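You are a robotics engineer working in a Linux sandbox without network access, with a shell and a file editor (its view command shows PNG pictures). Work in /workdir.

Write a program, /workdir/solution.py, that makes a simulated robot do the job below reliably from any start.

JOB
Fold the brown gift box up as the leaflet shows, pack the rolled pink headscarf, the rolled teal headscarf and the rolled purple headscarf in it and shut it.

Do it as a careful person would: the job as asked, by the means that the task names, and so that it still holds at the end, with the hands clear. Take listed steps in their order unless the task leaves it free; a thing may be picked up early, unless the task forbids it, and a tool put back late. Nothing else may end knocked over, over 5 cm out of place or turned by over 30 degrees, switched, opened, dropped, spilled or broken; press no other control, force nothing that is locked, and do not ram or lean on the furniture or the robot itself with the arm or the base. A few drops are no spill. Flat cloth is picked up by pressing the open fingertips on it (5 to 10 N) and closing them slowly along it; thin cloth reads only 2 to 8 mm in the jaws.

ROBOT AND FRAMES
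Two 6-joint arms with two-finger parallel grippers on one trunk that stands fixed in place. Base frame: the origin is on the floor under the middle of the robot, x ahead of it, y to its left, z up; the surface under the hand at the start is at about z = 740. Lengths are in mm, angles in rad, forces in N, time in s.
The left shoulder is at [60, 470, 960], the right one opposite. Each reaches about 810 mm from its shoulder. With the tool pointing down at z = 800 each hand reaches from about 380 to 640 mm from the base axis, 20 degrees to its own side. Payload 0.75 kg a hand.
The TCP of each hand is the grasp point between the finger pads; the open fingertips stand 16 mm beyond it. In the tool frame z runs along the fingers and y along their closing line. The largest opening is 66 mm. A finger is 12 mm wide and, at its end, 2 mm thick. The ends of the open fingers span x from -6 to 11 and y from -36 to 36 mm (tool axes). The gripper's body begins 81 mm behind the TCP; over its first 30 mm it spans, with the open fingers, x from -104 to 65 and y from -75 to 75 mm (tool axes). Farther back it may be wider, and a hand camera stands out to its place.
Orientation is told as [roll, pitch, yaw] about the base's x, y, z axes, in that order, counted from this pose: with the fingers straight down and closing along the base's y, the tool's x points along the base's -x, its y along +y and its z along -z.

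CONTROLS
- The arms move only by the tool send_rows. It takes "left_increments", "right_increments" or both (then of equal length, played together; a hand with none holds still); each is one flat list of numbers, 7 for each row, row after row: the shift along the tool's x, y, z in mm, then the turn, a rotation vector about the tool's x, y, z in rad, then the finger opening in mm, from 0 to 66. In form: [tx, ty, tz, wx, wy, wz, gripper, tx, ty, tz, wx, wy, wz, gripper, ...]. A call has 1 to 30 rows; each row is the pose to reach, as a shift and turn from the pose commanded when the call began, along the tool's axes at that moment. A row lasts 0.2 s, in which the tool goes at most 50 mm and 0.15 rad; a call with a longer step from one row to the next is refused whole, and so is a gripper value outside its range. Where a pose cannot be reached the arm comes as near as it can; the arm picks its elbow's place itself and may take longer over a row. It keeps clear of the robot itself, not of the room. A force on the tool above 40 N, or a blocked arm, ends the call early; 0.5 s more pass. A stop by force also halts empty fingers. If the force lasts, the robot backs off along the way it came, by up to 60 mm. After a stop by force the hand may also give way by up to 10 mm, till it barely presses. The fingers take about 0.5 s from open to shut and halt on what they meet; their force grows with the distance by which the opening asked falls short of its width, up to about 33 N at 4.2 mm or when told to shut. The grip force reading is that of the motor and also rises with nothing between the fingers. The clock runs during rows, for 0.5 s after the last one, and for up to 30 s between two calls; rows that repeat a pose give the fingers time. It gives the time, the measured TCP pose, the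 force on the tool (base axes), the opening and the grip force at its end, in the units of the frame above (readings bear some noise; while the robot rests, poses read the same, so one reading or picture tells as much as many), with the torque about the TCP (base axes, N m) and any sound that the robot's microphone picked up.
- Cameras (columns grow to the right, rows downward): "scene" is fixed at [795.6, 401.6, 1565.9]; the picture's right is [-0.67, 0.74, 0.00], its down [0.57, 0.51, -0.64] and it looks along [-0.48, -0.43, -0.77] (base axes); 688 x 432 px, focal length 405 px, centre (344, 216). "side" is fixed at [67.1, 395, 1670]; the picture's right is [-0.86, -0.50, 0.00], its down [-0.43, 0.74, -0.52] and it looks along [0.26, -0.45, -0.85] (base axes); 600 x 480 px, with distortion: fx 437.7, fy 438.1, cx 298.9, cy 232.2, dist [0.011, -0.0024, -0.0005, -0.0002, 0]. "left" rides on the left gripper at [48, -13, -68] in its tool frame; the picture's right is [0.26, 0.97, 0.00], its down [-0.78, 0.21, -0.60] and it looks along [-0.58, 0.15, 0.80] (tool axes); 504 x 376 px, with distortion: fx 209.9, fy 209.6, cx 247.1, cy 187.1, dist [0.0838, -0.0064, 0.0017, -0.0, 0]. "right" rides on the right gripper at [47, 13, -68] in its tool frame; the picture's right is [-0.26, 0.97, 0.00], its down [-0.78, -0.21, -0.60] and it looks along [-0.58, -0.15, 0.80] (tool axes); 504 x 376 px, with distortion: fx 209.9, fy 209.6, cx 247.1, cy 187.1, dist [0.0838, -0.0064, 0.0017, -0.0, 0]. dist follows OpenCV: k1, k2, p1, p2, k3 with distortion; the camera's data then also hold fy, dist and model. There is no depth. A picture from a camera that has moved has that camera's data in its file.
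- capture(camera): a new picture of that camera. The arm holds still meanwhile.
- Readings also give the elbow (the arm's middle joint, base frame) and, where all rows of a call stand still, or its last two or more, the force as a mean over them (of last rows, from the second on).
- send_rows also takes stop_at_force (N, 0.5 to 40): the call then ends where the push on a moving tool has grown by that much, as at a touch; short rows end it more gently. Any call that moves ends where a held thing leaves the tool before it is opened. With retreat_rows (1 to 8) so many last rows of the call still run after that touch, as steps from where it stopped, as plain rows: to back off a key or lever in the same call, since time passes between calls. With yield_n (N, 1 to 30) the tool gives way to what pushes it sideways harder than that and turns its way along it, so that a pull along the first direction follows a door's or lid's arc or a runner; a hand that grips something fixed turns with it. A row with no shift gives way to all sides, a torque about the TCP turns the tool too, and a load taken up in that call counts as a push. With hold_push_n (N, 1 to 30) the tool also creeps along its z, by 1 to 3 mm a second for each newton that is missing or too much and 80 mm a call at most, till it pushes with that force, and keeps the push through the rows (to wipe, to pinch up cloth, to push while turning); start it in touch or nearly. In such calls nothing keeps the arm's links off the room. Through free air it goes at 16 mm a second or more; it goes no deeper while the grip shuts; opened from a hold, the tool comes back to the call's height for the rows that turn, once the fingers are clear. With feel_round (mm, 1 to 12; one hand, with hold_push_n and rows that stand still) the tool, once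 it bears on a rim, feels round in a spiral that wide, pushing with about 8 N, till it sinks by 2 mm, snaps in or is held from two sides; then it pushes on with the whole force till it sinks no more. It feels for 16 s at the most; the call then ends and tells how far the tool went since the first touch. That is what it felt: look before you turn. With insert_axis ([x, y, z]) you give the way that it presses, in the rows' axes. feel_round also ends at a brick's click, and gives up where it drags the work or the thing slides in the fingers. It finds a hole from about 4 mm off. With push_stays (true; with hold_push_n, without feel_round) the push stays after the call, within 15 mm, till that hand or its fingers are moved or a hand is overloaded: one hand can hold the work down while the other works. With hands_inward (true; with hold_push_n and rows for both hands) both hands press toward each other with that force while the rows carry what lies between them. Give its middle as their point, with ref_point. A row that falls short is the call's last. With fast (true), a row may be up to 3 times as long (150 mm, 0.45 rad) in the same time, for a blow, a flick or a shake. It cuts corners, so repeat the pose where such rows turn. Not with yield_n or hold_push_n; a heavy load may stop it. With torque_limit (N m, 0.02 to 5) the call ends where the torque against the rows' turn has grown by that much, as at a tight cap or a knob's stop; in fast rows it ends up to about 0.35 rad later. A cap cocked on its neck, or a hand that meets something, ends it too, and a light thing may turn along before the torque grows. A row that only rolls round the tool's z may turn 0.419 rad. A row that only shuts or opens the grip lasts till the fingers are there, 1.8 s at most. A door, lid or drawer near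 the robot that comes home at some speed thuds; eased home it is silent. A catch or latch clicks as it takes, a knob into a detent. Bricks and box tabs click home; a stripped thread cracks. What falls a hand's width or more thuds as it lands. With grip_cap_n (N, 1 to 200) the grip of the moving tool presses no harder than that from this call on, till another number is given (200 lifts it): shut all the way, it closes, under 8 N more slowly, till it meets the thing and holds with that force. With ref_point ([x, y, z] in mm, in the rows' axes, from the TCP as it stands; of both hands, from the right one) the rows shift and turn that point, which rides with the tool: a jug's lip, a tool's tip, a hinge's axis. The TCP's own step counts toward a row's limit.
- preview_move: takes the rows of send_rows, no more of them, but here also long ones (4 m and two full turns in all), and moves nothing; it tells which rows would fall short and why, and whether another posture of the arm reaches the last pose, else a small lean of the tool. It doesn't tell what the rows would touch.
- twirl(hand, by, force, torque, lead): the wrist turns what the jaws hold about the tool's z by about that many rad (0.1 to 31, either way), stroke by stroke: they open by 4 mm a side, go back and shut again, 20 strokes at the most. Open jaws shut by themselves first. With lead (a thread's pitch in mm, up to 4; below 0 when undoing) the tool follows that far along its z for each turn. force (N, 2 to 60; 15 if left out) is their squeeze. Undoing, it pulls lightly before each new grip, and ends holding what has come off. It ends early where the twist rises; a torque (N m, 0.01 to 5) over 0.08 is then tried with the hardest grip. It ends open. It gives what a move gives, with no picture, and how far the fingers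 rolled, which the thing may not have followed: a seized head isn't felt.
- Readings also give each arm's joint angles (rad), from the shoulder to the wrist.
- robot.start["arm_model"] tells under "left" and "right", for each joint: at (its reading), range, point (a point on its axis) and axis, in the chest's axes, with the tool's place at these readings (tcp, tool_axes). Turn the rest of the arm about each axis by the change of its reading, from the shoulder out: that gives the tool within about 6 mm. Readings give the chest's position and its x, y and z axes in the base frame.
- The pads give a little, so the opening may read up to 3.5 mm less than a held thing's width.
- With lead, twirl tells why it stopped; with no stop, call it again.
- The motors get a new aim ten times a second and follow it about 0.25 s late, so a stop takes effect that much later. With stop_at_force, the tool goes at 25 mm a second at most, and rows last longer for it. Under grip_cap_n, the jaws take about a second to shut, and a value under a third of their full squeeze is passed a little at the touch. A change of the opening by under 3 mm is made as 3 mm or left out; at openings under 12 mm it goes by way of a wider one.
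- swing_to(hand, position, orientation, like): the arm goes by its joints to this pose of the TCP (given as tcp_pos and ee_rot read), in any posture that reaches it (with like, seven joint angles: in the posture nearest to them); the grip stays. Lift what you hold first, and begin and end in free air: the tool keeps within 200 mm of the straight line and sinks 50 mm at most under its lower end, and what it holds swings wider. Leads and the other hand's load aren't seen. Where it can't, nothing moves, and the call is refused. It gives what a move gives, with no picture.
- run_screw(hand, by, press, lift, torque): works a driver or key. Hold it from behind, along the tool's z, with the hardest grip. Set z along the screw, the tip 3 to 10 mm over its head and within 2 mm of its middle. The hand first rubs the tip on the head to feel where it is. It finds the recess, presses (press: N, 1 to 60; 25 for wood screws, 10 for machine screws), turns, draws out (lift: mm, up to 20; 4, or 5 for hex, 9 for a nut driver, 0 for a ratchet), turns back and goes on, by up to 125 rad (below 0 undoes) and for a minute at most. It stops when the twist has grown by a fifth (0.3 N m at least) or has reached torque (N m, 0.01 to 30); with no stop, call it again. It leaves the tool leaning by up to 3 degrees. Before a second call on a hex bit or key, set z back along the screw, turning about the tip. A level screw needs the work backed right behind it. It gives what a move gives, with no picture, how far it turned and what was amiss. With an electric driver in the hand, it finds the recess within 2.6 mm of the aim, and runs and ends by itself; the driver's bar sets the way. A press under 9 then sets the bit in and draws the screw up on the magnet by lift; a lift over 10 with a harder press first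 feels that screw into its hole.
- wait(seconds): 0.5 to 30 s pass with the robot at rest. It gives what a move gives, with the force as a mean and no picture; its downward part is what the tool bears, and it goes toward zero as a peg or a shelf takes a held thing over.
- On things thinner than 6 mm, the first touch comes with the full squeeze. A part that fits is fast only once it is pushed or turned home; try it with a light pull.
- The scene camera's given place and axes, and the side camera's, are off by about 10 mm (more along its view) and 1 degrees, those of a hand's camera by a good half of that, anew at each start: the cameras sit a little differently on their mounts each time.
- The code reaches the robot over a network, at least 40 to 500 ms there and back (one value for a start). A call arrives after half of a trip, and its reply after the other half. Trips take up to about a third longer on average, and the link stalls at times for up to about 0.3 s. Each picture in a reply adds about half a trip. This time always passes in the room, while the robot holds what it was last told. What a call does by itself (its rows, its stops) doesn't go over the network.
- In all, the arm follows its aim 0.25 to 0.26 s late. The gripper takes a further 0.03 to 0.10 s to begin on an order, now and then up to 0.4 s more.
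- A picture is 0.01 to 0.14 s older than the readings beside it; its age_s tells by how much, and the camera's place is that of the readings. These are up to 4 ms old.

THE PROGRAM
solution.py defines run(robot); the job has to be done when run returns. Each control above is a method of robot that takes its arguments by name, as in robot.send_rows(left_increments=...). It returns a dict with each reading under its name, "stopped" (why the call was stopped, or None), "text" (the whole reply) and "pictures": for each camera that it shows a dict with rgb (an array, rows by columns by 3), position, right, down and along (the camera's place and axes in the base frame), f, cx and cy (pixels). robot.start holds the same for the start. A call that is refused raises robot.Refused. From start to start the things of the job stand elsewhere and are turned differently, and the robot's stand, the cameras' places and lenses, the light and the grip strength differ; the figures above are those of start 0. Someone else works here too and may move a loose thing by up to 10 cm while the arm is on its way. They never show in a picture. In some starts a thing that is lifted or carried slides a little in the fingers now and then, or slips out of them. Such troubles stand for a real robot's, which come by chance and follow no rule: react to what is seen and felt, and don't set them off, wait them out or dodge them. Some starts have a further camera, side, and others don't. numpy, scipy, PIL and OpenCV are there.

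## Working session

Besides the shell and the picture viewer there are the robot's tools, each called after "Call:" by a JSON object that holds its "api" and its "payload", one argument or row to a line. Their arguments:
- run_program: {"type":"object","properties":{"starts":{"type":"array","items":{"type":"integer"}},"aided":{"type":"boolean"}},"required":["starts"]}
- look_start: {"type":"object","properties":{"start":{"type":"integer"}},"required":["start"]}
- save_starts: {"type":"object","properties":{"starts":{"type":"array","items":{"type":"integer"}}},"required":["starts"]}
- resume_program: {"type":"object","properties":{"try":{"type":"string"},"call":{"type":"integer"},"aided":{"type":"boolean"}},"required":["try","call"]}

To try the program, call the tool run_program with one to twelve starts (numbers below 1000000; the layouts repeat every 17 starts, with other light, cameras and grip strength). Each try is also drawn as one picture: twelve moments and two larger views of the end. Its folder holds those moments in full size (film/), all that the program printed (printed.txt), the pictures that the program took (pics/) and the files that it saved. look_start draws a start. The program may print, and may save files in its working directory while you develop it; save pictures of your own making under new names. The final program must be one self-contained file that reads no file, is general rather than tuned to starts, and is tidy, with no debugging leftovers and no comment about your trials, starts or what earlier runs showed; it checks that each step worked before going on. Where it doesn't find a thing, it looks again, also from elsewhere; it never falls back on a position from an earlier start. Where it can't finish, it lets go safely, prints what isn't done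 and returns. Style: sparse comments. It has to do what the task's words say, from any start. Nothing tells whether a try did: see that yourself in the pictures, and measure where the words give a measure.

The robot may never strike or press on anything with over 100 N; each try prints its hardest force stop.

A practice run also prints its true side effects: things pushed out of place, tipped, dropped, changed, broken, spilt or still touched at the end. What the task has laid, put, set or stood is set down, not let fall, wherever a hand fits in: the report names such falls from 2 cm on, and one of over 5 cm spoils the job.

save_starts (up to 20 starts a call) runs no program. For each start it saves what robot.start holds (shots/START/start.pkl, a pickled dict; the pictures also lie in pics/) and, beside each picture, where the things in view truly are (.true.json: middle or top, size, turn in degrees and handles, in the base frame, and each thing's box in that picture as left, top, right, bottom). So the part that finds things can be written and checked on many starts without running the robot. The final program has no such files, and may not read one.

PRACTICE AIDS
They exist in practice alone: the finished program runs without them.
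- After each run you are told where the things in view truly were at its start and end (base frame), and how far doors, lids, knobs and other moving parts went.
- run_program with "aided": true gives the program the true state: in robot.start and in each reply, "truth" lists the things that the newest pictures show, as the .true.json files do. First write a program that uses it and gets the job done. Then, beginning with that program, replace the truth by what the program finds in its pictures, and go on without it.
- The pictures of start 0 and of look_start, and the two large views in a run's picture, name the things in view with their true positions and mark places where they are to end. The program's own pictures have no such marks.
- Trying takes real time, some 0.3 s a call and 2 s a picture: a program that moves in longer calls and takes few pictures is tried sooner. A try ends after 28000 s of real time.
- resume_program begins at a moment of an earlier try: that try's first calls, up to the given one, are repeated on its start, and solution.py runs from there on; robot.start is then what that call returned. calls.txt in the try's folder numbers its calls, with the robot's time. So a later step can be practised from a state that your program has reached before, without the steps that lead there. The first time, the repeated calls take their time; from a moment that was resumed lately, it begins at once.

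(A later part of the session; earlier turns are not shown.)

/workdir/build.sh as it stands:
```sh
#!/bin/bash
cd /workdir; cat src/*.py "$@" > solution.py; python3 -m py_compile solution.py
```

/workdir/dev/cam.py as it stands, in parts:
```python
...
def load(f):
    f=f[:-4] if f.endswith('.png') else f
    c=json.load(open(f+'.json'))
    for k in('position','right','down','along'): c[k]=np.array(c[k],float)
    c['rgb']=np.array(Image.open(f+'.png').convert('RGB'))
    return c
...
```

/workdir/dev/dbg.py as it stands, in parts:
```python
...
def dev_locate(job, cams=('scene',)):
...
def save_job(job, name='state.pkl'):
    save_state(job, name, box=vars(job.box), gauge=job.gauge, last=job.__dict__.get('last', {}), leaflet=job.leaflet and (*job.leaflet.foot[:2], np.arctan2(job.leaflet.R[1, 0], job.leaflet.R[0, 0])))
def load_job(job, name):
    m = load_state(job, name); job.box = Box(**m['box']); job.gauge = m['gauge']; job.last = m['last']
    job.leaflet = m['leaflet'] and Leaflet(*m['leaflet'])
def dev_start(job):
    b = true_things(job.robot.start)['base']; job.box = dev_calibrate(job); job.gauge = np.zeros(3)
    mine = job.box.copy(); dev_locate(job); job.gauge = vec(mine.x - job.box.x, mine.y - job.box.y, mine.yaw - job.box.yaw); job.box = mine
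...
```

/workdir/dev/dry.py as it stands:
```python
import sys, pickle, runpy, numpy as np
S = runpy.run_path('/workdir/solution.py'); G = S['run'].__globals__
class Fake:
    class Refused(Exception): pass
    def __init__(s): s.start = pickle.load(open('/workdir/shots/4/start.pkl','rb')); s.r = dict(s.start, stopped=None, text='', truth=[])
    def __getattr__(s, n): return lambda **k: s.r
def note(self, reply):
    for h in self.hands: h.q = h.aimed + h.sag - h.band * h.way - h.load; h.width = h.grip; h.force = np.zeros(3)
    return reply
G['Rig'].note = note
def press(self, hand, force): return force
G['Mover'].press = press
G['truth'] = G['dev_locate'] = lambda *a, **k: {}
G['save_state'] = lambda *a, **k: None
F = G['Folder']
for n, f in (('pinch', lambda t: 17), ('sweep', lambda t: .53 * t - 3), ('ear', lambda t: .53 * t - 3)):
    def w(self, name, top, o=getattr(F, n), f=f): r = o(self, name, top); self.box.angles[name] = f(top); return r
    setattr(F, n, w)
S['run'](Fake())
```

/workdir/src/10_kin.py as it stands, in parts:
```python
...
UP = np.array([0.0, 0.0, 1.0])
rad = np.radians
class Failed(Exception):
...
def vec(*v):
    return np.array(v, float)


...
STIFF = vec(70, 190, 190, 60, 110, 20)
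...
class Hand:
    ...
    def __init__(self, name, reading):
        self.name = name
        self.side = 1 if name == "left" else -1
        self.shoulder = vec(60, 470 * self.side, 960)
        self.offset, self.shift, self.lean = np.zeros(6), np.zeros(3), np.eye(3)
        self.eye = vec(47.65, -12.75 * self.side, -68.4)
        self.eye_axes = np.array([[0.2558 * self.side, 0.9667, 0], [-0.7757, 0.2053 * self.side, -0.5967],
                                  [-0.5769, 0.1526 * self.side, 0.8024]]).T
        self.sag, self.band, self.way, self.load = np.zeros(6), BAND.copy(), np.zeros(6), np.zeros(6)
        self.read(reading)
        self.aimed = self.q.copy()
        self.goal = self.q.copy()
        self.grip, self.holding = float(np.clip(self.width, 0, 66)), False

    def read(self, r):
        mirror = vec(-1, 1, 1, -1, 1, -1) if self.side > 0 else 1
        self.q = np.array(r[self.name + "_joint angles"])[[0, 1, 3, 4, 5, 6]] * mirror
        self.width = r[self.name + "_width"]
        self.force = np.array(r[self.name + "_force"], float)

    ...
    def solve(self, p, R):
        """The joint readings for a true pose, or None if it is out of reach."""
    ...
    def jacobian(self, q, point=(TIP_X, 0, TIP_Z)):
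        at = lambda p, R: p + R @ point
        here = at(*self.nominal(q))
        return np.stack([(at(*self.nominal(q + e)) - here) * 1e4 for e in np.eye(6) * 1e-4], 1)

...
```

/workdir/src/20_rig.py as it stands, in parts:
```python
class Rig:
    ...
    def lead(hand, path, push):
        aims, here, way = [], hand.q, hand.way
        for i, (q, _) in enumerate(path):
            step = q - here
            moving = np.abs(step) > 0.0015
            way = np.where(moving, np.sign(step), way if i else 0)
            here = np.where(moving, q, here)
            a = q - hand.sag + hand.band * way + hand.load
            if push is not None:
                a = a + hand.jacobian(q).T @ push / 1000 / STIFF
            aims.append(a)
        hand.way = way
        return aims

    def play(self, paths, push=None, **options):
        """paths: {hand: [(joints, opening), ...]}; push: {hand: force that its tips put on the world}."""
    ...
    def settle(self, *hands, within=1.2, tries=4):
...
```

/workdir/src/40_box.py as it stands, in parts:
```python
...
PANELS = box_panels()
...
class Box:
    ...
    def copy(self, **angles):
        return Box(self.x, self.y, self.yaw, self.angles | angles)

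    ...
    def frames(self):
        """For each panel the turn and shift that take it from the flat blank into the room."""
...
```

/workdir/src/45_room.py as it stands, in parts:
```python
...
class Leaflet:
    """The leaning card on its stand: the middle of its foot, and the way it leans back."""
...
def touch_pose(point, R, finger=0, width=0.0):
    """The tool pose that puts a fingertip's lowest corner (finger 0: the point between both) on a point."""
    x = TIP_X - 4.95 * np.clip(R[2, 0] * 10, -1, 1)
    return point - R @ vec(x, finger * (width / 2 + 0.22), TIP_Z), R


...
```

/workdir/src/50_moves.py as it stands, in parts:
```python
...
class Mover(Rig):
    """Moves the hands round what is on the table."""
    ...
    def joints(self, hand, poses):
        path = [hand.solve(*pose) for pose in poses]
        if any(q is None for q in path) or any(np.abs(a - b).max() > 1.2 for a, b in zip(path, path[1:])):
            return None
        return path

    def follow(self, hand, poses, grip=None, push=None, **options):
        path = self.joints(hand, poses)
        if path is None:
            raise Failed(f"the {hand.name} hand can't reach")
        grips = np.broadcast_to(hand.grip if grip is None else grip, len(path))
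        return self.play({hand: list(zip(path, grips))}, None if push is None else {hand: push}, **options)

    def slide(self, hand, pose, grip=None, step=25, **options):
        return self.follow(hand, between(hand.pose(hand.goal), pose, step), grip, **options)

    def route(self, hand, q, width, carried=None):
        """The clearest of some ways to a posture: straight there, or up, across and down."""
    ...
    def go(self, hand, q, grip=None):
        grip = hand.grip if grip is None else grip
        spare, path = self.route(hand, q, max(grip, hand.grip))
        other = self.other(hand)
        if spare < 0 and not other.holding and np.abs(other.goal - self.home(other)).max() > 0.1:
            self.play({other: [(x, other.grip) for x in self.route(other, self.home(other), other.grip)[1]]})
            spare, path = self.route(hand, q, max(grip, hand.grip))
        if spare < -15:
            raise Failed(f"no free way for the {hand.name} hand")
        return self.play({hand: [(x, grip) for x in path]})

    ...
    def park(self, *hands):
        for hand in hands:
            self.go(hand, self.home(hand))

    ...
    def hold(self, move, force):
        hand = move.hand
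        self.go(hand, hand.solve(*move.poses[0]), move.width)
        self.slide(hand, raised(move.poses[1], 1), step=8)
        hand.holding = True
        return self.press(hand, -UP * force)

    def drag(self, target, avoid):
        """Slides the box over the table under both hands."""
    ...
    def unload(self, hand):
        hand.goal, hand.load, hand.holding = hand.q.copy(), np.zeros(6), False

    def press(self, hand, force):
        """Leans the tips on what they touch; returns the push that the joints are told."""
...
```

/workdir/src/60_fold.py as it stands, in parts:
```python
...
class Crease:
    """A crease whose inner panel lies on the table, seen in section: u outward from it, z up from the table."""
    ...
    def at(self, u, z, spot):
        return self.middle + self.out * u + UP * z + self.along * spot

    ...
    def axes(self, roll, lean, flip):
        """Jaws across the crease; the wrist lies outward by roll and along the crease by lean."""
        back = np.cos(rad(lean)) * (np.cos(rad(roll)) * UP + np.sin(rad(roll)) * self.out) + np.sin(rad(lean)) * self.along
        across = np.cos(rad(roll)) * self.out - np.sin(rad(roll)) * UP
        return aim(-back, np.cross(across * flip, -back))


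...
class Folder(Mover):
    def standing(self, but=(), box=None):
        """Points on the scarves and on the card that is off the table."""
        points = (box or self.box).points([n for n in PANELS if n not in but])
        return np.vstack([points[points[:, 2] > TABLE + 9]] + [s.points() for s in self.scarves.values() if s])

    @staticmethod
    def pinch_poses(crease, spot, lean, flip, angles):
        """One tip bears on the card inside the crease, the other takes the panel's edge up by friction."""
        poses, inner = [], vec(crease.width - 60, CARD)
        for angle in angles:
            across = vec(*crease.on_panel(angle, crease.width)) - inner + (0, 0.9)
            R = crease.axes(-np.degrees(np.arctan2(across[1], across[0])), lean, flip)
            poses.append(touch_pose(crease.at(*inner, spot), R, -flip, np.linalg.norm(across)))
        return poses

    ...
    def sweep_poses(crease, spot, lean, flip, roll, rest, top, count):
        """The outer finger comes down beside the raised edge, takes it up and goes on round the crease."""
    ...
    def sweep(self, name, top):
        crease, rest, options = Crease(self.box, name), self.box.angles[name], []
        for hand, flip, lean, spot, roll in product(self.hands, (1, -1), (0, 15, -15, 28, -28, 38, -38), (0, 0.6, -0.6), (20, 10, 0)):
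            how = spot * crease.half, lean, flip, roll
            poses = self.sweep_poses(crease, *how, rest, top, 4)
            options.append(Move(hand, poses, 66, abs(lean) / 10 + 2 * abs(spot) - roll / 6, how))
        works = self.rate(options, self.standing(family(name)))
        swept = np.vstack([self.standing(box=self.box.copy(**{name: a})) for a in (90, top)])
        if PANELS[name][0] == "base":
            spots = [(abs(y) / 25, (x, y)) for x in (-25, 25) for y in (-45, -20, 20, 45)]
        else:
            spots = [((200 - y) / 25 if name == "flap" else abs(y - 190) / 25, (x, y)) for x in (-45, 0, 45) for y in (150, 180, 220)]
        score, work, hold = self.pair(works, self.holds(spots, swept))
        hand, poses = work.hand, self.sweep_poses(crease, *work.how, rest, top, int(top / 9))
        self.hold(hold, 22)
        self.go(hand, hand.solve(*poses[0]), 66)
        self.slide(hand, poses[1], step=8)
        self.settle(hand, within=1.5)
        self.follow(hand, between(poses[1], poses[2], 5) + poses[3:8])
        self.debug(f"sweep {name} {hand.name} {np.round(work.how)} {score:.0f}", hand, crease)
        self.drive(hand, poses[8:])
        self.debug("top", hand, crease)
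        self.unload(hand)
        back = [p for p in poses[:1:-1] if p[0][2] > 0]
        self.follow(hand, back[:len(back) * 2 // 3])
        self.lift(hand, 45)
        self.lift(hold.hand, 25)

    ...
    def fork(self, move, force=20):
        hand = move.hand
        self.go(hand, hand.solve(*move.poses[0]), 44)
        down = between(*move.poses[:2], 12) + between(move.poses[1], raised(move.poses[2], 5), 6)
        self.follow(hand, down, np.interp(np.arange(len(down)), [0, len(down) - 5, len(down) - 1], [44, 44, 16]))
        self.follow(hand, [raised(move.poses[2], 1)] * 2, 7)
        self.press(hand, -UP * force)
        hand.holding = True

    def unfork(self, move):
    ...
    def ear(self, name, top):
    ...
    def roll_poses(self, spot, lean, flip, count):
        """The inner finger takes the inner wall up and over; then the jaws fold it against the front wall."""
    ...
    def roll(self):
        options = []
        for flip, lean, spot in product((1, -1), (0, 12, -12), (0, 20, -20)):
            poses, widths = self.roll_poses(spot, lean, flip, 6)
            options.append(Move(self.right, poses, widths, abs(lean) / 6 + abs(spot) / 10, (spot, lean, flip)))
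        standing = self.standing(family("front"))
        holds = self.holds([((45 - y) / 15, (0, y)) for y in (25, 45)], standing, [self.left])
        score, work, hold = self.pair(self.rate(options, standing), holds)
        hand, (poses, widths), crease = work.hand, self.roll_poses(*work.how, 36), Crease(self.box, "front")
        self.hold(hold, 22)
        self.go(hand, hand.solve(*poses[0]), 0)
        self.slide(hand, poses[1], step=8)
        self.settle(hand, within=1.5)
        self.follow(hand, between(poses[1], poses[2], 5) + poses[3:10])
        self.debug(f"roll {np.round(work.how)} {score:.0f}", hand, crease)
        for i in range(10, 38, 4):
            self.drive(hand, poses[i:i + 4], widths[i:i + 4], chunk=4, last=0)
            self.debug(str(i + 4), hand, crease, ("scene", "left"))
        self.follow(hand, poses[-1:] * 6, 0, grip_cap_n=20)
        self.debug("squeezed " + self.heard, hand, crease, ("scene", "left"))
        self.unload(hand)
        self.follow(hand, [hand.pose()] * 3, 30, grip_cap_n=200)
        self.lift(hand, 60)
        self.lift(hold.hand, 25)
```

View /workdir/runs/021_start4/film.png

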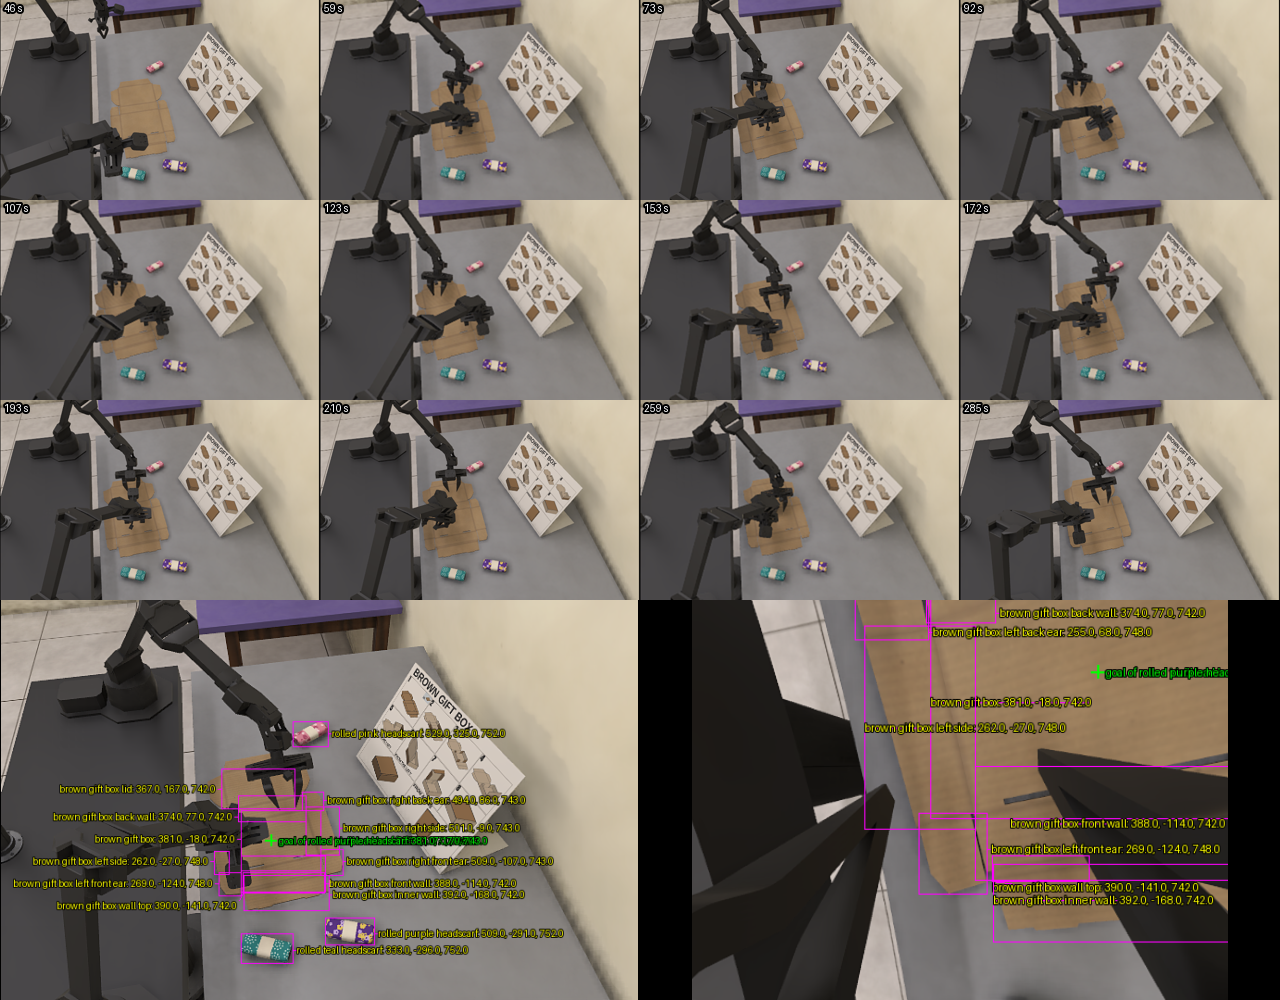

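```bash
cd /workdir
python3 - <<'E'
import re
s=open('src/20_rig.py').read()
s=s.replace("""        aims, here, way = [], hand.q, hand.way
        for i, (q, _) in enumerate(path):""","""        aims, here, way = [], hand.q, hand.way
        forces = np.broadcast_to(0 if push is None else push, (len(path), 3))
        for i, (q, _) in enumerate(path):""")
s=s.replace("a = a + hand.jacobian(q).T @ push / 1000 / STIFF","a = a + hand.jacobian(q).T @ forces[i] / 1000 / STIFF")
open('src/20_rig.py','w').write(s)
s=open('src/60_fold.py').read()
a=s.index("    @staticmethod\n    def pinch_poses"); b=s.index("    @staticmethod\n    def sweep_poses")
s=s[:a]+'''    def edge(self, names, angles):
        """The last panel's free edge and the way it points, in the section of the first one's crease."""
        crease, (_, point, out, outline) = Crease(self.box, names[0]), PANELS[names[-1]]
        F, t = self.box.copy(**dict(zip(names, angles))).frames()[names[-1]]
        rim = F @ vec(*max(outline, key=lambda p: np.dot(p, out)), 1) + t - crease.middle
        way = F @ vec(*out, 0)
        return vec(rim @ crease.out, rim[2]), vec(way @ crease.out, way[2])

    def poke(self, hand, names, tops, spot, R, flip):
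        """The outer fingertip slides along the table into a flat panel's edge and takes it up by friction."""
        crease = Crease(self.box, names[0])
        pose = lambda u, z: touch_pose(crease.at(u, z, spot), R, flip, 66)
        force = lambda u, z: crease.out * u + UP * z
        edges = [self.edge(names, t * vec(*tops)) for t in np.linspace(0, 1, 9)]
        rim = edges[0][0][0]
        self.go(hand, hand.solve(*pose(rim + 7, 25)), 66)
        self.slide(hand, pose(rim + 6, 3), step=8)
        self.settle(hand, within=1.5)
        self.debug("above", hand, crease)
        self.follow(hand, [pose(rim + u, 0.3) for u in (6, 6, 6, 3, 0, 0, 0, 0)],
                    push=[force(u, z) for u, z in ((0, -2), (0, -4), (0, -4), (-2, -4), (-4, -4), (-7, -4), (-9, -3), (-9, -3))])
        self.debug("against", hand, crease)
        for part in (slice(0, 5), slice(5, 9)):
            self.follow(hand, [pose(*e) for e, _ in edges[part]],
                        push=[force(*(-9 * d + (1 + e[1] / 12) * vec(-d[1], d[0]))) for e, d in edges[part]])
            self.debug("poked", hand, crease)
        self.unload(hand)
        top = edges[-1][0]
        self.follow(hand, [pose(*(top + (6, 8)))] * 2 + [pose(rim + 10, top[1] + 8)])

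'''+s[b:]
s=s.replace("""(0, 0.6, -0.6), (20, 10, 0)):""","""(0, 0.6, -0.6), (20, 13, 7)):""")
s=s.replace("""        crease, rest, options = Crease(self.box, name), self.box.angles[name], []
        for hand, flip, lean, spot, roll""","""        crease, rest, options = Crease(self.box, name), self.box.angles[name], []
        for hand, flip, lean, spot, roll""")
s=s.replace("""        hand, poses = work.hand, self.sweep_poses(crease, *work.how, rest, top, int(top / 9))
        self.hold(hold, 22)
        self.go(hand, hand.solve(*poses[0]), 66)
""","""        hand, (spot, lean, flip, roll) = work.hand, work.how
        self.hold(hold, 22)
        self.debug(f"sweep {name} {hand.name} {np.round(work.how)} {score:.0f}", hold.hand)
        for _ in range(3):
            if self.box.angles[name] < 10:
                self.poke(hand, [name], [45], spot, crease.axes(roll, lean, flip), flip)
                self.locate()
        crease = Crease(self.box, name)
        poses = self.sweep_poses(crease, *work.how, self.box.angles[name], top, int(top / 9))
        self.go(hand, hand.solve(*poses[0]), 66)
""")
s=s.replace("""        self.debug(f"sweep {name} {hand.name} {np.round(work.how)} {score:.0f}", hand, crease)
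        self.drive""","""        self.drive""")
s=s.replace("""        hand, (poses, widths), crease = work.hand, self.roll_poses(*work.how, 36), Crease(self.box, "front")
        self.hold(hold, 22)
""","""        hand, crease = work.hand, Crease(self.box, "front")
        self.hold(hold, 22)
        for _ in range(3):
            if self.box.angles["front"] < 6:
                self.poke(hand, ["front", "top", "inner"], [24, 12, 11], 0, crease.axes(15, 0, work.how[2]), work.how[2])
                self.locate()
        poses, widths = self.roll_poses(*work.how, 36)
""")
open('src/60_fold.py','w').write(s)
s=open('dev/dbg.py').read()
s+='''
Mover.locate = lambda job: dev_locate(job, ('scene', 'right', 'left'))
'''
open('dev/dbg.py','w').write(s)
s=open('dev/dry.py').read()
s=s.replace("""for n, f in (('pinch', lambda t: 17), ('sweep'""","""def poke(self, hand, names, tops, *a, o=F.poke):
    o(self, hand, names, tops, *a); self.box.angles.update({n: .53 * t - 3 for n, t in zip(names, tops)})
F.poke = poke
for n, f in (('sweep'""")
open('dev/dry.py','w').write(s)
E
cat > dev/exp.py <<'E'
def shift(job, x, y, yaw):
    job.locate(); job.drag(Box(x, y, rad(yaw), job.box.angles), job.standing()); job.locate(); print('dragged', job.box.x, job.box.y, np.degrees(job.box.yaw))
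def run(robot):
    job = Folder(robot); load_job(job, '/workdir/runs/017_start4/cal.pkl')
    shift(job, 345, -30, 5); job.sweep('side+', 146)
    shift(job, 390, -30, 5); job.sweep('side-', 146)
    job.locate(); save_job(job, 'sides.pkl'); print('sides at', robot.wait(seconds=.5)['time'])
E
./build.sh dev/dbg.py dev/exp.py && python3 dev/dry.py | grep -v "^above\|^against\|^poked"
```

```text
dragged 345 -30 5.0
sweep side+ left [-41. -28.  -1.  13.] 17 w36.0 F[0. 0. 0.] None None  {}
top tips [-95.   30.4 -29.   22.9] w66.0 F[0. 0. 0.] None None  {}
dragged 390 -30 5.0
sweep side- right [-41. -38.   1.   7.] 12 w36.0 F[0. 0. 0.] None None  {}
top tips [-95.3  26.9 -29.   22.9] w66.0 F[0. 0. 0.] None None  {}
sides at 0.0
```

Call:
{"api": "resume_program", "payload": {
  "try": "017_start4",
  "call": 25,
  "aided": true
}}

```text
start 4: the program ran to its end; ended at 230 s after 167 calls; force stops 0; side effects: none; picture: runs/022_start4/film.png
truly, at the start (base frame, mm): brown gift box middle [401.0, -42.0, 741.0], turned 0.0 degrees; rolled pink headscarf middle [529.0, 325.0, 752.0], turned 117.0 degrees; brown gift box inside top [401.0, -40.0, 743.0], turned 0.0 degrees; rolled teal headscarf middle [333.0, -296.0, 752.0], turned -114.0 degrees; rolled purple headscarf middle [509.0, -291.0, 752.0], turned -111.0 degrees; brown gift box left back ear middle [280.0, 53.0, 741.0], turned to 0.0 degrees (shut 90.0, open 0.0); brown gift box left lid wing middle [290.0, 147.0, 741.0], turned to 0.0 degrees (shut 90.0, open 0.0); brown gift box inner wall middle [401.0, -192.0, 741.0], turned to -0.0 degrees (shut 90.0, open 0.0); brown gift box wall top middle [401.0, -165.0, 741.0], turned to -0.0 degrees (shut 90.0, open 0.0); brown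 gift box left side middle [280.0, -42.0, 741.0], turned to 0.0 degrees (shut 90.0, open 0.0); brown gift box front wall middle [401.0, -137.0, 741.0], turned to -0.0 degrees (shut 90.0, open 0.0); brown gift box back wall middle [401.0, 54.0, 741.0], turned to -0.0 degrees (shut 90.0, open 0.0); brown gift box left front ear middle [281.0, -139.0, 741.0], turned to -0.0 degrees (shut 90.0, open 0.0); brown gift box lid middle [400.0, 145.0, 741.0], turned to -0.0 degrees (shut 90.0, open 0.0); brown gift box lid flap middle [400.0, 231.0, 741.0], turned to 0.0 degrees (shut 90.0, open 0.0); brown gift box right front ear middle [522.0, -139.0, 741.0], turned to -0.0 degrees (shut 90.0, open 0.0)
truly, at the end (base frame, mm): brown gift box middle [390.0, -26.0, 742.0], turned 9.0 degrees; rolled pink headscarf middle [529.0, 325.0, 752.0], turned 117.0 degrees; brown gift box inside top [390.0, -24.0, 743.0], turned 9.0 degrees; rolled teal headscarf middle [333.0, -296.0, 752.0], turned -114.0 degrees; rolled purple headscarf middle [509.0, -291.0, 752.0], turned -111.0 degrees; brown gift box right side middle [491.0, -10.0, 765.0], turned to 75.8 degrees (shut 90.0, open 0.0); brown gift box back wall middle [375.0, 69.0, 742.0], turned to 0.0 degrees (shut 90.0, open 0.0); brown gift box left side middle [290.0, -42.0, 765.0], turned to 77.9 degrees (shut 90.0, open 0.0); brown gift box left front ear middle [302.0, -138.0, 764.0], turned to -5.9 degrees (shut 90.0, open 0.0); brown gift box right back ear middle [477.0, 84.0, 765.0], turned to -1.0 degrees (shut 90.0, open 0.0); brown gift box front wall middle [405.0, -120.0, 742.0], turned to 0.0 degrees (shut 90.0, open 0.0); brown gift box right front ear middle [507.0, -106.0, 765.0], turned to -1.0 degrees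 (shut 90.0, open 0.0); brown gift box left back ear middle [273.0, 52.0, 764.0], turned to -5.9 degrees (shut 90.0, open 0.0); brown gift box wall top middle [409.0, -147.0, 742.0], turned to -0.0 degrees (shut 90.0, open 0.0); brown gift box inner wall middle [414.0, -174.0, 742.0], turned to -0.0 degrees (shut 90.0, open 0.0); brown gift box lid middle [361.0, 158.0, 742.0], turned to -0.0 degrees (shut 90.0, open 0.0)
truly, parts that move: brown gift box left back ear turns from 90 (shut) to 0 (open) degrees: 0 at the start, -19.7 to 0.1 on the way, -5.9 at the end; brown gift box left lid wing turns from 90 (shut) to 0 (open) degrees: 0 at the start, 0 to 0.1 on the way, 0.1 at the end; brown gift box inner wall turns from 90 (shut) to 0 (open) degrees: -0 at the start, -0 to -0 on the way, -0 at the end; brown gift box wall top turns from 90 (shut) to 0 (open) degrees: -0 at the start, -0 to -0 on the way, -0 at the end; brown gift box left side turns from 90 (shut) to 0 (open) degrees: 0 at the start, 0 to 143.5 on the way, 77.9 at the end; brown gift box front wall turns from 90 (shut) to 0 (open) degrees: -0 at the start, -0 to -0 on the way, 0 at the end; brown gift box back wall turns from 90 (shut) to 0 (open) degrees: -0 at the start, -0 to -0 on the way, 0 at the end; brown gift box left front ear turns from 90 (shut) to 0 (open) degrees: -0 at the start, -19.7 to -0 on the way, -5.9 at the end
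9 22.6] [351.0, -28.0, 741.0] 4.0  {}
above tips [-11.9  10.9  54.1   2.6] w66.1 F[-0.3  0.2  0.7] [351.0, -28.0, 741.0] 4.0  {}
against tips [-18.4   7.7  47.6  -0.4] w66.1 F[11.7  0.9  3.6] [351.0, -28.0, 741.0] 4.0  {}
poked tips [-23.7  18.8  42.2  10.1] w66.1 F[14.2 -1.5 -3.2] [348.0, -27.0, 741.0] 6.0  {'side+': 11.5}
poked tips [-30.7  33.4  35.3  24.8] w66.1 F[13.5 -0.6 -1.1] [347.0, -27.0, 741.0] 6.0  {'side+': 31.1}
above tips [-11.1  11.1  54.9   3.3] w66.1 F[ 2.  -0.1 -0.6] [347.0, -27.0, 741.0] 6.0  {'side+': 9.7}
against tips [-19.5   8.5  46.5   0.7] w66.1 F[11.4  0.9  2.1] [347.0, -27.0, 741.0] 6.0  {}
poked tips [-25.5  25.7  40.4  17.4] w66.1 F[12.9 -2.2 -0.8] [347.0, -27.0, 741.0] 6.0  {'side+': 31.5}
poked tips [-36.9  39.   29.   30.4] w66.1 F[9.3 0.6 1.8] [347.0, -27.0, 741.0] 6.0  {'side+': 53.1}
top tips [-91.7  30.1 -25.3  26.4] w66.1 F[4.6 0.2 4.7] [347.0, -27.0, 741.0] 6.0  {'side+': 137.8, 'back ear+': -6.4, 'front ear+': -6.5}
dragged 386.4056327645709 -30.319974548490126 4.9358503688467295
sweep side- right [-41. -38.   1.   7.] 9 w36.1 F[-1.3  2.6 21.8] [380.0, -27.0, 741.0] 5.0  {'side+': 75.8, 'back ear+': -1.0, 'front ear+': -1.0}
above tips [-12.1  11.3  53.9   2.9] w66.1 F[-1.5 -1.7  1.2] [380.0, -27.0, 741.0] 5.0  {}
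against tips [-18.2   9.6  47.9   2. ] w66.1 F[-12.6  -4.7   7.4] [380.0, -27.0, 741.0] 5.0  {}
poked tips [-49.2  33.   16.5  24. ] w66.1 F[-0.2 -0.5 -1.7] [386.0, -26.0, 741.0] 7.0  {}
poked tips [-53.9  43.5  11.9  34.6] w66.1 F[-1.6  0.  -2.1] [386.0, -26.0, 741.0] 7.0  {}
above tips [-13.   10.7  53.    2.9] w66.1 F[ 1.3  1.8 -0.9] [386.0, -26.0, 741.0] 7.0  {}
against tips [-18.4   9.1  47.7   1.7] w66.1 F[-11.7  -5.6   6.6] [386.0, -26.0, 741.0] 7.0  {}
poked tips [-24.4  28.   41.6  20. ] w66.1 F[-7.6  0.  -3.4] [388.0, -25.0, 741.0] 8.0  {'side-': 21.4}
poked tips [-51.3  44.4  14.4  35.9] w66.1 F[ 0.  -0.6 -1.6] [388.0, -25.0, 741.0] 8.0  {'side-': 4.4}
above tips [-12.6  11.7  53.3   3.6] w66.1 F[-1.6 -0.4  0.8] [388.0, -25.0, 741.0] 8.0  {}
against tips [-18.2   9.   47.8   1.8] w66.1 F[-11.4  -4.1   7.4] [388.0, -25.0, 741.0] 8.0  {}
poked tips [-24.6  25.9  41.4  18. ] w66.1 F[-9.4 -0.5 -2.9] [390.0, -26.0, 741.0] 9.0  {'side-': 24.5}
poked tips [-35.4  42.   30.6  34.2] w66.1 F[-8.1  0.4  0.1] [390.0, -26.0, 741.0] 9.0  {'side-': 48.7}
top tips [-93.5  27.6 -27.1  23.7] w66.1 F[-8.9 -7.1  7.9] [390.0, -25.0, 741.0] 9.0  {'side-': 143.5, 'front ear-': -19.7, 'back ear-': -19.7}
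sides at 229.9
```

```bash
cd /workdir
python3 - <<'E'
s=open('dev/dbg.py').read()
s+='''
class Counted:
    def __init__(s, robot, n): s.__dict__.update(r=robot, n=n, start=robot.start, Refused=robot.Refused)
    def __getattr__(s, name):
        def call(**k): s.n += 1; return getattr(s.r, name)(**k)
        return call
def _pack(o):
    if isinstance(o, dict): return {k: _pack(v) for k, v in o.items()}
    if isinstance(o, (list, tuple)): return type(o)(_pack(v) for v in o)
    if type(o).__name__ in globals() and hasattr(o, '__dict__'): return {'__class__': type(o).__name__, 'd': _pack(o.__dict__)}
    return o
def _unpack(o):
    if isinstance(o, dict) and '__class__' in o:
        x = object.__new__(globals()[o['__class__']]); x.__dict__.update(_unpack(o['d'])); return x
    if isinstance(o, dict): return {k: _unpack(v) for k, v in o.items()}
    if isinstance(o, (list, tuple)): return type(o)(_unpack(v) for v in o)
    return o
def mark(job, name):
    job.robot.wait(seconds=.5)
    d = {k: v for k, v in job.__dict__.items() if k not in ('robot', 'left', 'right', 'views')}
    if not DRY: pickle.dump((job.robot.n, _pack(d)), open(name + '.pkl', 'wb'))
    print('MARK', name, job.robot.n)
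DRY = False
def begin(robot, name=None, cls=None):
    job = (cls or Folder)(Counted(robot, 0))
    if name and name.endswith('cal.pkl'): load_job(job, '/workdir/runs/' + name); job.robot.n = 25
    elif name:
        job.robot.n, d = pickle.load(open('/workdir/runs/' + name, 'rb')); job.__dict__.update(_unpack(d)); job.left, job.right = job.hands
    return job
'''
open('dev/dbg.py','w').write(s)
s=open('dev/dry.py').read()
s=s.replace("G['save_state'] =","G['DRY'] = True\nG['save_state'] =")
open('dev/dry.py','w').write(s)

s=open('src/50_moves.py').read()
s=s.replace("""    def follow(self, hand, poses, grip=None, push=None, **options):
        path = self.joints(hand, poses)
        if path is None:
            raise Failed(f"the {hand.name} hand can't reach")
        grips = np.broadcast_to(hand.grip if grip is None else grip, len(path))
        return self.play({hand: list(zip(path, grips))}, None if push is None else {hand: push}, **options)
""","""    def follow(self, hand, poses, grip=None, push=None, **options):
        \"\"\"While this hand pushes, a hand that holds the box down leans the other way.\"\"\"
        path, other = self.joints(hand, poses), self.other(hand)
        if path is None:
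            raise Failed(f"the {hand.name} hand can't reach")
        paths = {hand: list(zip(path, np.broadcast_to(hand.grip if grip is None else grip, len(path))))}
        pushes = {} if push is None else {hand: np.array(push)}
        if pushes and other.holding is not None:
            paths[other], pushes[other] = [(other.goal, other.grip)], other.holding - pushes[hand] * (0.7, 0.7, 0)
        return self.play(paths, pushes, **options)
""")
s=s.replace("if spare < 0 and not other.holding and","if spare < 0 and other.holding is None and")
s=s.replace("""        hand.holding = True
        return self.press(hand, -UP * force)""","""        hand.holding = self.press(hand, -UP * force)
        return hand.holding""")
s=s.replace("hand.q.copy(), np.zeros(6), False","hand.q.copy(), np.zeros(6), None")
open('src/50_moves.py','w').write(s)
s=open('src/10_kin.py').read()
s=s.replace("0, 66)), False","0, 66)), None")
open('src/10_kin.py','w').write(s)
s=open('src/20_rig.py').read()
s=s.replace("            moving = np.abs(step) > 0.0015\n","            moving = (np.abs(step) > 0.0015) & (hand.holding is None)\n")
s=s.replace("way = np.where(moving, np.sign(step), way if i else 0)","way = np.where(moving, np.sign(step), way if i or hand.holding is not None else 0)")
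open('src/20_rig.py','w').write(s)
s=open('src/60_fold.py').read()
s=s.replace("""        self.press(hand, -UP * force)
        hand.holding = True""","""        hand.holding = self.press(hand, -UP * force)""")
s=s.replace("self.slide(hand, pose(rim + 6, 3), step=8)","self.slide(hand, pose(rim + 6, 4), step=8)")
s=s.replace("""        self.debug("above", hand, crease)\n""","")
s=s.replace("(-7, -4), (-9, -3), (-9, -3))","(-7, -4), (-10, -3), (-11, -3))").replace("(-9 * d +","(-12 * d +")
s=s.replace("""        self.follow(hand, [pose(*(top + (6, 8)))] * 2 + [pose(rim + 10, top[1] + 8)])""","""        self.follow(hand, [pose(*(top + (6, 8)))] * 2 + [pose(rim + 10, top[1] + 8)], push=np.zeros(3))""")
s=s.replace("self.box.angles[name] < 10:","self.box.angles[name] < 8.5:")
s=s.replace("abs(lean) / 10 + 2 * abs(spot) - roll / 6","abs(lean) / 6 + 2 * abs(spot) - roll / 6")
open('src/60_fold.py','w').write(s)
s=open('dev/dbg.py').read()
s=s.replace("    job.leaflet = m['leaflet'] and Leaflet(*m['leaflet'])\n","    job.leaflet = m['leaflet'] and Leaflet(*m['leaflet'])\n    for h in job.hands: h.holding = None\n")
open('dev/dbg.py','w').write(s)
E
cat > dev/exp.py <<'E'
def shift(job, x, y, yaw):
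    job.locate(); job.drag(Box(x, y, rad(yaw), job.box.angles), job.standing()); job.locate(); print('dragged', job.box.x, job.box.y, np.degrees(job.box.yaw))
def run(robot):
    job = begin(robot, '017_start4/cal.pkl')
    shift(job, 345, -30, 5); job.sweep('side+', 144)
    shift(job, 390, -30, 5); job.sweep('side-', 144)
    shift(job, 350, -30, 0); mark(job, 'sides')
    for name in ('front ear-', 'front ear+', 'back ear-', 'back ear+'):
        job.locate(); job.ear(name, 162)
    job.locate(); mark(job, 'ears')
    job.roll()
    job.park(job.right, job.left); job.locate(); job.debug('end'); mark(job, 'rolled')
E
./build.sh dev/dbg.py dev/exp.py && python3 dev/dry.py | grep -v "^above\|^against\|^poked\|^top"
```

```text
dragged 345 -30 5.0
sweep side+ left [-41. -28.  -1.  13.] 15 w36.0 F[0. 0. 0.] None None  {}
dragged 390 -30 5.0
sweep side- right [-41. -38.   1.   7.] 10 w36.0 F[0. 0. 0.] None None  {}
dragged 350 -30 0.0
MARK sides 118Traceback (most recent call last):
  File "/workdir/dev/dry.py", line 23, in <module>
    S['run'](Fake())
    ~~~~~~~~^^^^^^^^
  File "/workdir/solution.py", line 1138, in run
    job.locate(); job.ear(name, 162)
                  ~~~~~~~^^^^^^^^^^^
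  File "/workdir/dev/dry.py", line 21, in w
    def w(self, name, top, o=getattr(F, n), f=f): r = o(self, name, top); self.box.angles[name] = f(top); return r
                                                      ~^^^^^^^^^^^^^^^^^
  File "/workdir/solution.py", line 937, in ear
    score, work, hold = self.pair(works, self.forks(side, [(0, 5 * away), (3, 20 * away)], self.standing(family(side))))
                        ~~~~~~~~~^^^^^^^^^^^^^^^^^^^^^^^^^^^^^^^^^^^^^^^^^^^^^^^^^^^^^^^^^^^^^^^^^^^^^^^^^^^^^^^^^^^^^^^
  File "/workdir/solution.py", line 703, in pair
    raise Failed("no room for both hands")
<run_path>.Failed: no room for both hands
```

```bash
cd /workdir && sed -i "s/shift(job, 350, -30, 0); mark/mark/" dev/exp.py && ./build.sh dev/dbg.py dev/exp.py && python3 dev/dry.py | grep -v "^above\|^against\|^poked\|^top\|^[0-9]"
```

```text
dragged 345 -30 5.0
sweep side+ left [-41. -28.  -1.  13.] 15 w36.0 F[0. 0. 0.] None None  {}
dragged 390 -30 5.0
sweep side- right [-41. -38.   1.   7.] 10 w36.0 F[0. 0. 0.] None None  {}
MARK sides 105
ear front ear- right 10 w7.0 F[0. 0. 0.] None None  {}
ear front ear+ right 9 w7.0 F[0. 0. 0.] None None  {}
ear back ear- left 5 w7.0 F[0. 0. 0.] None None  {}
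ear back ear+ left 11 w7.0 F[0. 0. 0.] None None  {}
MARK ears 174
roll [ 0  0 -1] 9 tips [58.6 61.9 59.  61.7] w0.0 F[0. 0. 0.] None None  {}
squeezed  tips [-3.3 16.5 -2.9 16.5] w0.0 F[0. 0. 0.] None None  {}
end None None  {}
MARK rolled 222
```

Call:
{"api": "resume_program", "payload": {
  "try": "017_start4",
  "call": 25,
  "aided": true
}}

```text
start 4: the program ran to its end; ended at 406 s after 293 calls; force stops 0; side effects: none; picture: runs/023_start4/film.png
truly, at the start (base frame, mm): brown gift box middle [401.0, -42.0, 741.0], turned 0.0 degrees; rolled pink headscarf middle [529.0, 325.0, 752.0], turned 117.0 degrees; brown gift box inside top [401.0, -40.0, 743.0], turned 0.0 degrees; rolled teal headscarf middle [333.0, -296.0, 752.0], turned -114.0 degrees; rolled purple headscarf middle [509.0, -291.0, 752.0], turned -111.0 degrees; brown gift box left back ear middle [280.0, 53.0, 741.0], turned to 0.0 degrees (shut 90.0, open 0.0); brown gift box left lid wing middle [290.0, 147.0, 741.0], turned to 0.0 degrees (shut 90.0, open 0.0); brown gift box inner wall middle [401.0, -192.0, 741.0], turned to -0.0 degrees (shut 90.0, open 0.0); brown gift box wall top middle [401.0, -165.0, 741.0], turned to -0.0 degrees (shut 90.0, open 0.0); brown gift box left side middle [280.0, -42.0, 741.0], turned to 0.0 degrees (shut 90.0, open 0.0); brown gift box front wall middle [401.0, -137.0, 741.0], turned to -0.0 degrees (shut 90.0, open 0.0); brown gift box back wall middle [401.0, 54.0, 741.0], turned to -0.0 degrees (shut 90.0, open 0.0); brown gift box left front ear middle [281.0, -139.0, 741.0], turned to -0.0 degrees (shut 90.0, open 0.0); brown gift box lid middle [400.0, 145.0, 741.0], turned to -0.0 degrees (shut 90.0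, open 0.0); brown gift box lid flap middle [400.0, 231.0, 741.0], turned to 0.0 degrees (shut 90.0, open 0.0); brown gift box right front ear middle [522.0, -139.0, 741.0], turned to -0.0 degrees (shut 90.0, open 0.0)
truly, at the end (base frame, mm): brown gift box middle [383.0, -29.0, 742.0], turned 3.0 degrees; rolled pink headscarf middle [529.0, 325.0, 752.0], turned 117.0 degrees; brown gift box inside top [383.0, -27.0, 743.0], turned 3.0 degrees; rolled teal headscarf middle [333.0, -296.0, 752.0], turned -114.0 degrees; rolled purple headscarf middle [509.0, -291.0, 752.0], turned -111.0 degrees; brown gift box lid flap middle [368.0, 243.0, 742.0], turned to 0.0 degrees (shut 90.0, open 0.0); brown gift box left lid wing middle [263.0, 154.0, 742.0], turned to 0.1 degrees (shut 90.0, open 0.0); brown gift box lid middle [373.0, 157.0, 742.0], turned to -0.0 degrees (shut 90.0, open 0.0); brown gift box wall top middle [388.0, -123.0, 784.0], turned to 83.5 degrees (shut 90.0, open 0.0); brown gift box inner wall middle [387.0, -102.0, 801.0], turned to 1.6 degrees (shut 90.0, open 0.0); brown gift box left front ear middle [306.0, -98.0, 776.0], turned to 96.3 degrees (shut 90.0, open 0.0); brown gift box front wall middle [388.0, -113.0, 762.0], turned to 57.5 degrees (shut 90.0, open 0.0); brown gift box right lid wing middle [482.0, 166.0, 742.0], turned to 0.1 degrees (shut 90.0, open 0.0); brown gift box right front ear middle [468.0, -89.0, 776.0], turned to 97.1 degrees (shut 90.0, open 0.0); brown gift box left back ear middle [296.0, 38.0, 775.0], turned to 83.8 degrees (shut 90.0, open 0.0); brown gift box back wall middle [378.0, 67.0, 742.0], turned to 0.0 degrees (shut 90.0, open 0.0)
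truly, parts that move: brown gift box left back ear turns from 90 (shut) to 0 (open) degrees: 0 at the start, -14 to 159.2 on the way, 83.8 at the end; brown gift box left lid wing turns from 90 (shut) to 0 (open) degrees: 0 at the start, 0 to 0.1 on the way, 0.1 at the end; brown gift box inner wall turns from 90 (shut) to 0 (open) degrees: -0 at the start, -1.5 to 13 on the way, 1.6 at the end; brown gift box wall top turns from 90 (shut) to 0 (open) degrees: -0 at the start, -0 to 144.6 on the way, 83.5 at the end; brown gift box left side turns from 90 (shut) to 0 (open) degrees: 0 at the start, 0 to 141.4 on the way, 64.1 at the end; brown gift box front wall turns from 90 (shut) to 0 (open) degrees: -0 at the start, -0 to 108 on the way, 57.5 at the end; brown gift box back wall turns from 90 (shut) to 0 (open) degrees: -0 at the start, -0 to -0 on the way, 0 at the end; brown gift box left front ear turns from 90 (shut) to 0 (open) degrees: -0 at the start, -14 to 169.2 on the way, 96.3 at the end
7.5}
poked tips [-10.6  75.   53.3  56.7] w66.1 F[-0.9 -1.2 -1.6] [384.0, -29.0, 741.0] 4.0  {'front': 0.2, 'top': 7.0, 'inner': -1.5}
against tips [33.3 17.4 97.6  0.5] w66.1 F[ -1.4 -11.2   4.2] [384.0, -29.0, 741.0] 4.0  {}
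poked tips [20.6 54.6 84.7 36.5] w66.1 F[ 1.1 -7.8 -0.1] [384.0, -29.0, 741.0] 4.0  {'inner': 11.2, 'top': 25.4, 'front': 7.0}
poked tips [ 3.2 73.7 67.3 56. ] w66.1 F[ 0.9 -5.2  0.2] [384.0, -29.0, 741.0] 3.0  {'inner': 12.6, 'top': 28.7, 'front': 22.6, 'side-': 74.8}
against tips [26.5 17.7 90.8  0.6] w66.1 F[-2.6 -8.3  2.5] [383.0, -29.0, 741.0] 3.0  {'inner': 1.1, 'top': 11.4, 'front': 4.6, 'front ear-': 54.6, 'side-': 72.1}
poked tips [10.7 52.8 74.6 34.4] w66.1 F[ 0.9 -2.8 -3. ] [383.0, -29.0, 741.0] 3.0  {'inner': 5.3, 'top': 18.3, 'front': 21.8}
poked tips [-2.1 72.1 62.  54.4] w66.1 F[ 1.1 -1.2 -4.1] [383.0, -29.0, 741.0] 3.0  {'inner': 7.5, 'top': 21.8, 'front': 31.6, 'front ear-': 58.1, 'side-': 70.6}
roll [ 0  0 -1] 9 tips [61.  63.7 61.3 63.4] w0.0 F[-2.  -4.2 -0.8] [383.0, -29.0, 741.0] 3.0  {'inner': 9.6, 'top': 25.0}
14 tips [32.8 78.3 38.1 75.4] w5.6 F[-3.2 -4.4  1.7] [383.0, -29.0, 741.0] 3.0  {'front': 54.7, 'front ear-': 73.6, 'side-': 69.1}
18 tips [ 2.3 79.7 30.3 71.2] w28.8 F[-1.6 -4.   3.2] [383.0, -29.0, 741.0] 3.0  {'inner': 7.1, 'top': 21.5, 'front': 79.8, 'front ear+': 86.0, 'front ear-': 85.4, 'side+': 72.5}
22 tips [-24.7  71.6  32.   65.1] w56.6 F[-1.6 -4.5  4.2] [383.0, -29.0, 741.0] 3.0  {'top': 27.7, 'inner': 9.7, 'front': 98.1, 'front ear+': 120.2, 'front ear-': 114.8, 'side+': 70.6}
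26 tips [-39.4  57.4  16.5  57.4] w55.4 F[-5.4 -9.5 11. ] [383.0, -29.0, 741.0] 3.0  {'top': 50.0, 'inner': 11.1, 'front': 105.7, 'front ear+': 148.8, 'front ear-': 146.1, 'side+': 68.0}
30 tips [-42.4  41.6   2.8  40.5] w44.8 F[4.3 0.3 7.3] [383.0, -29.0, 741.0] 3.0  {'top': 79.6, 'inner': 10.0, 'front': 108.0, 'front ear+': 163.7, 'front ear-': 163.8, 'side+': 64.5, 'side-': 64.7}
34 tips [-27.2  25.3  -1.5  25.2] w25.2 F[1.1 3.7 7.8] [383.0, -29.0, 741.0] 3.0  {'top': 128.9, 'front': 97.8, 'inner': 8.6, 'front ear+': 169.2, 'front ear-': 169.2}
38 tips [-19.2  25.1   0.6  24.7] w19.3 F[1.3 3.4 8.3] [383.0, -29.0, 741.0] 3.0  {'top': 144.1, 'front': 89.6, 'inner': 1.4, 'front ear+': 166.4, 'front ear-': 166.4}
squeezed  tips [-19.   25.1   0.4  24.7] w19.0 F[-2.6 -1.  20.2] [383.0, -29.0, 741.0] 3.0  {}
end [383.0, -29.0, 742.0] 3.0  {'top': 83.5, 'front ear-': 96.3, 'front': 57.5, 'front ear+': 97.1}
MARK rolled 318
```

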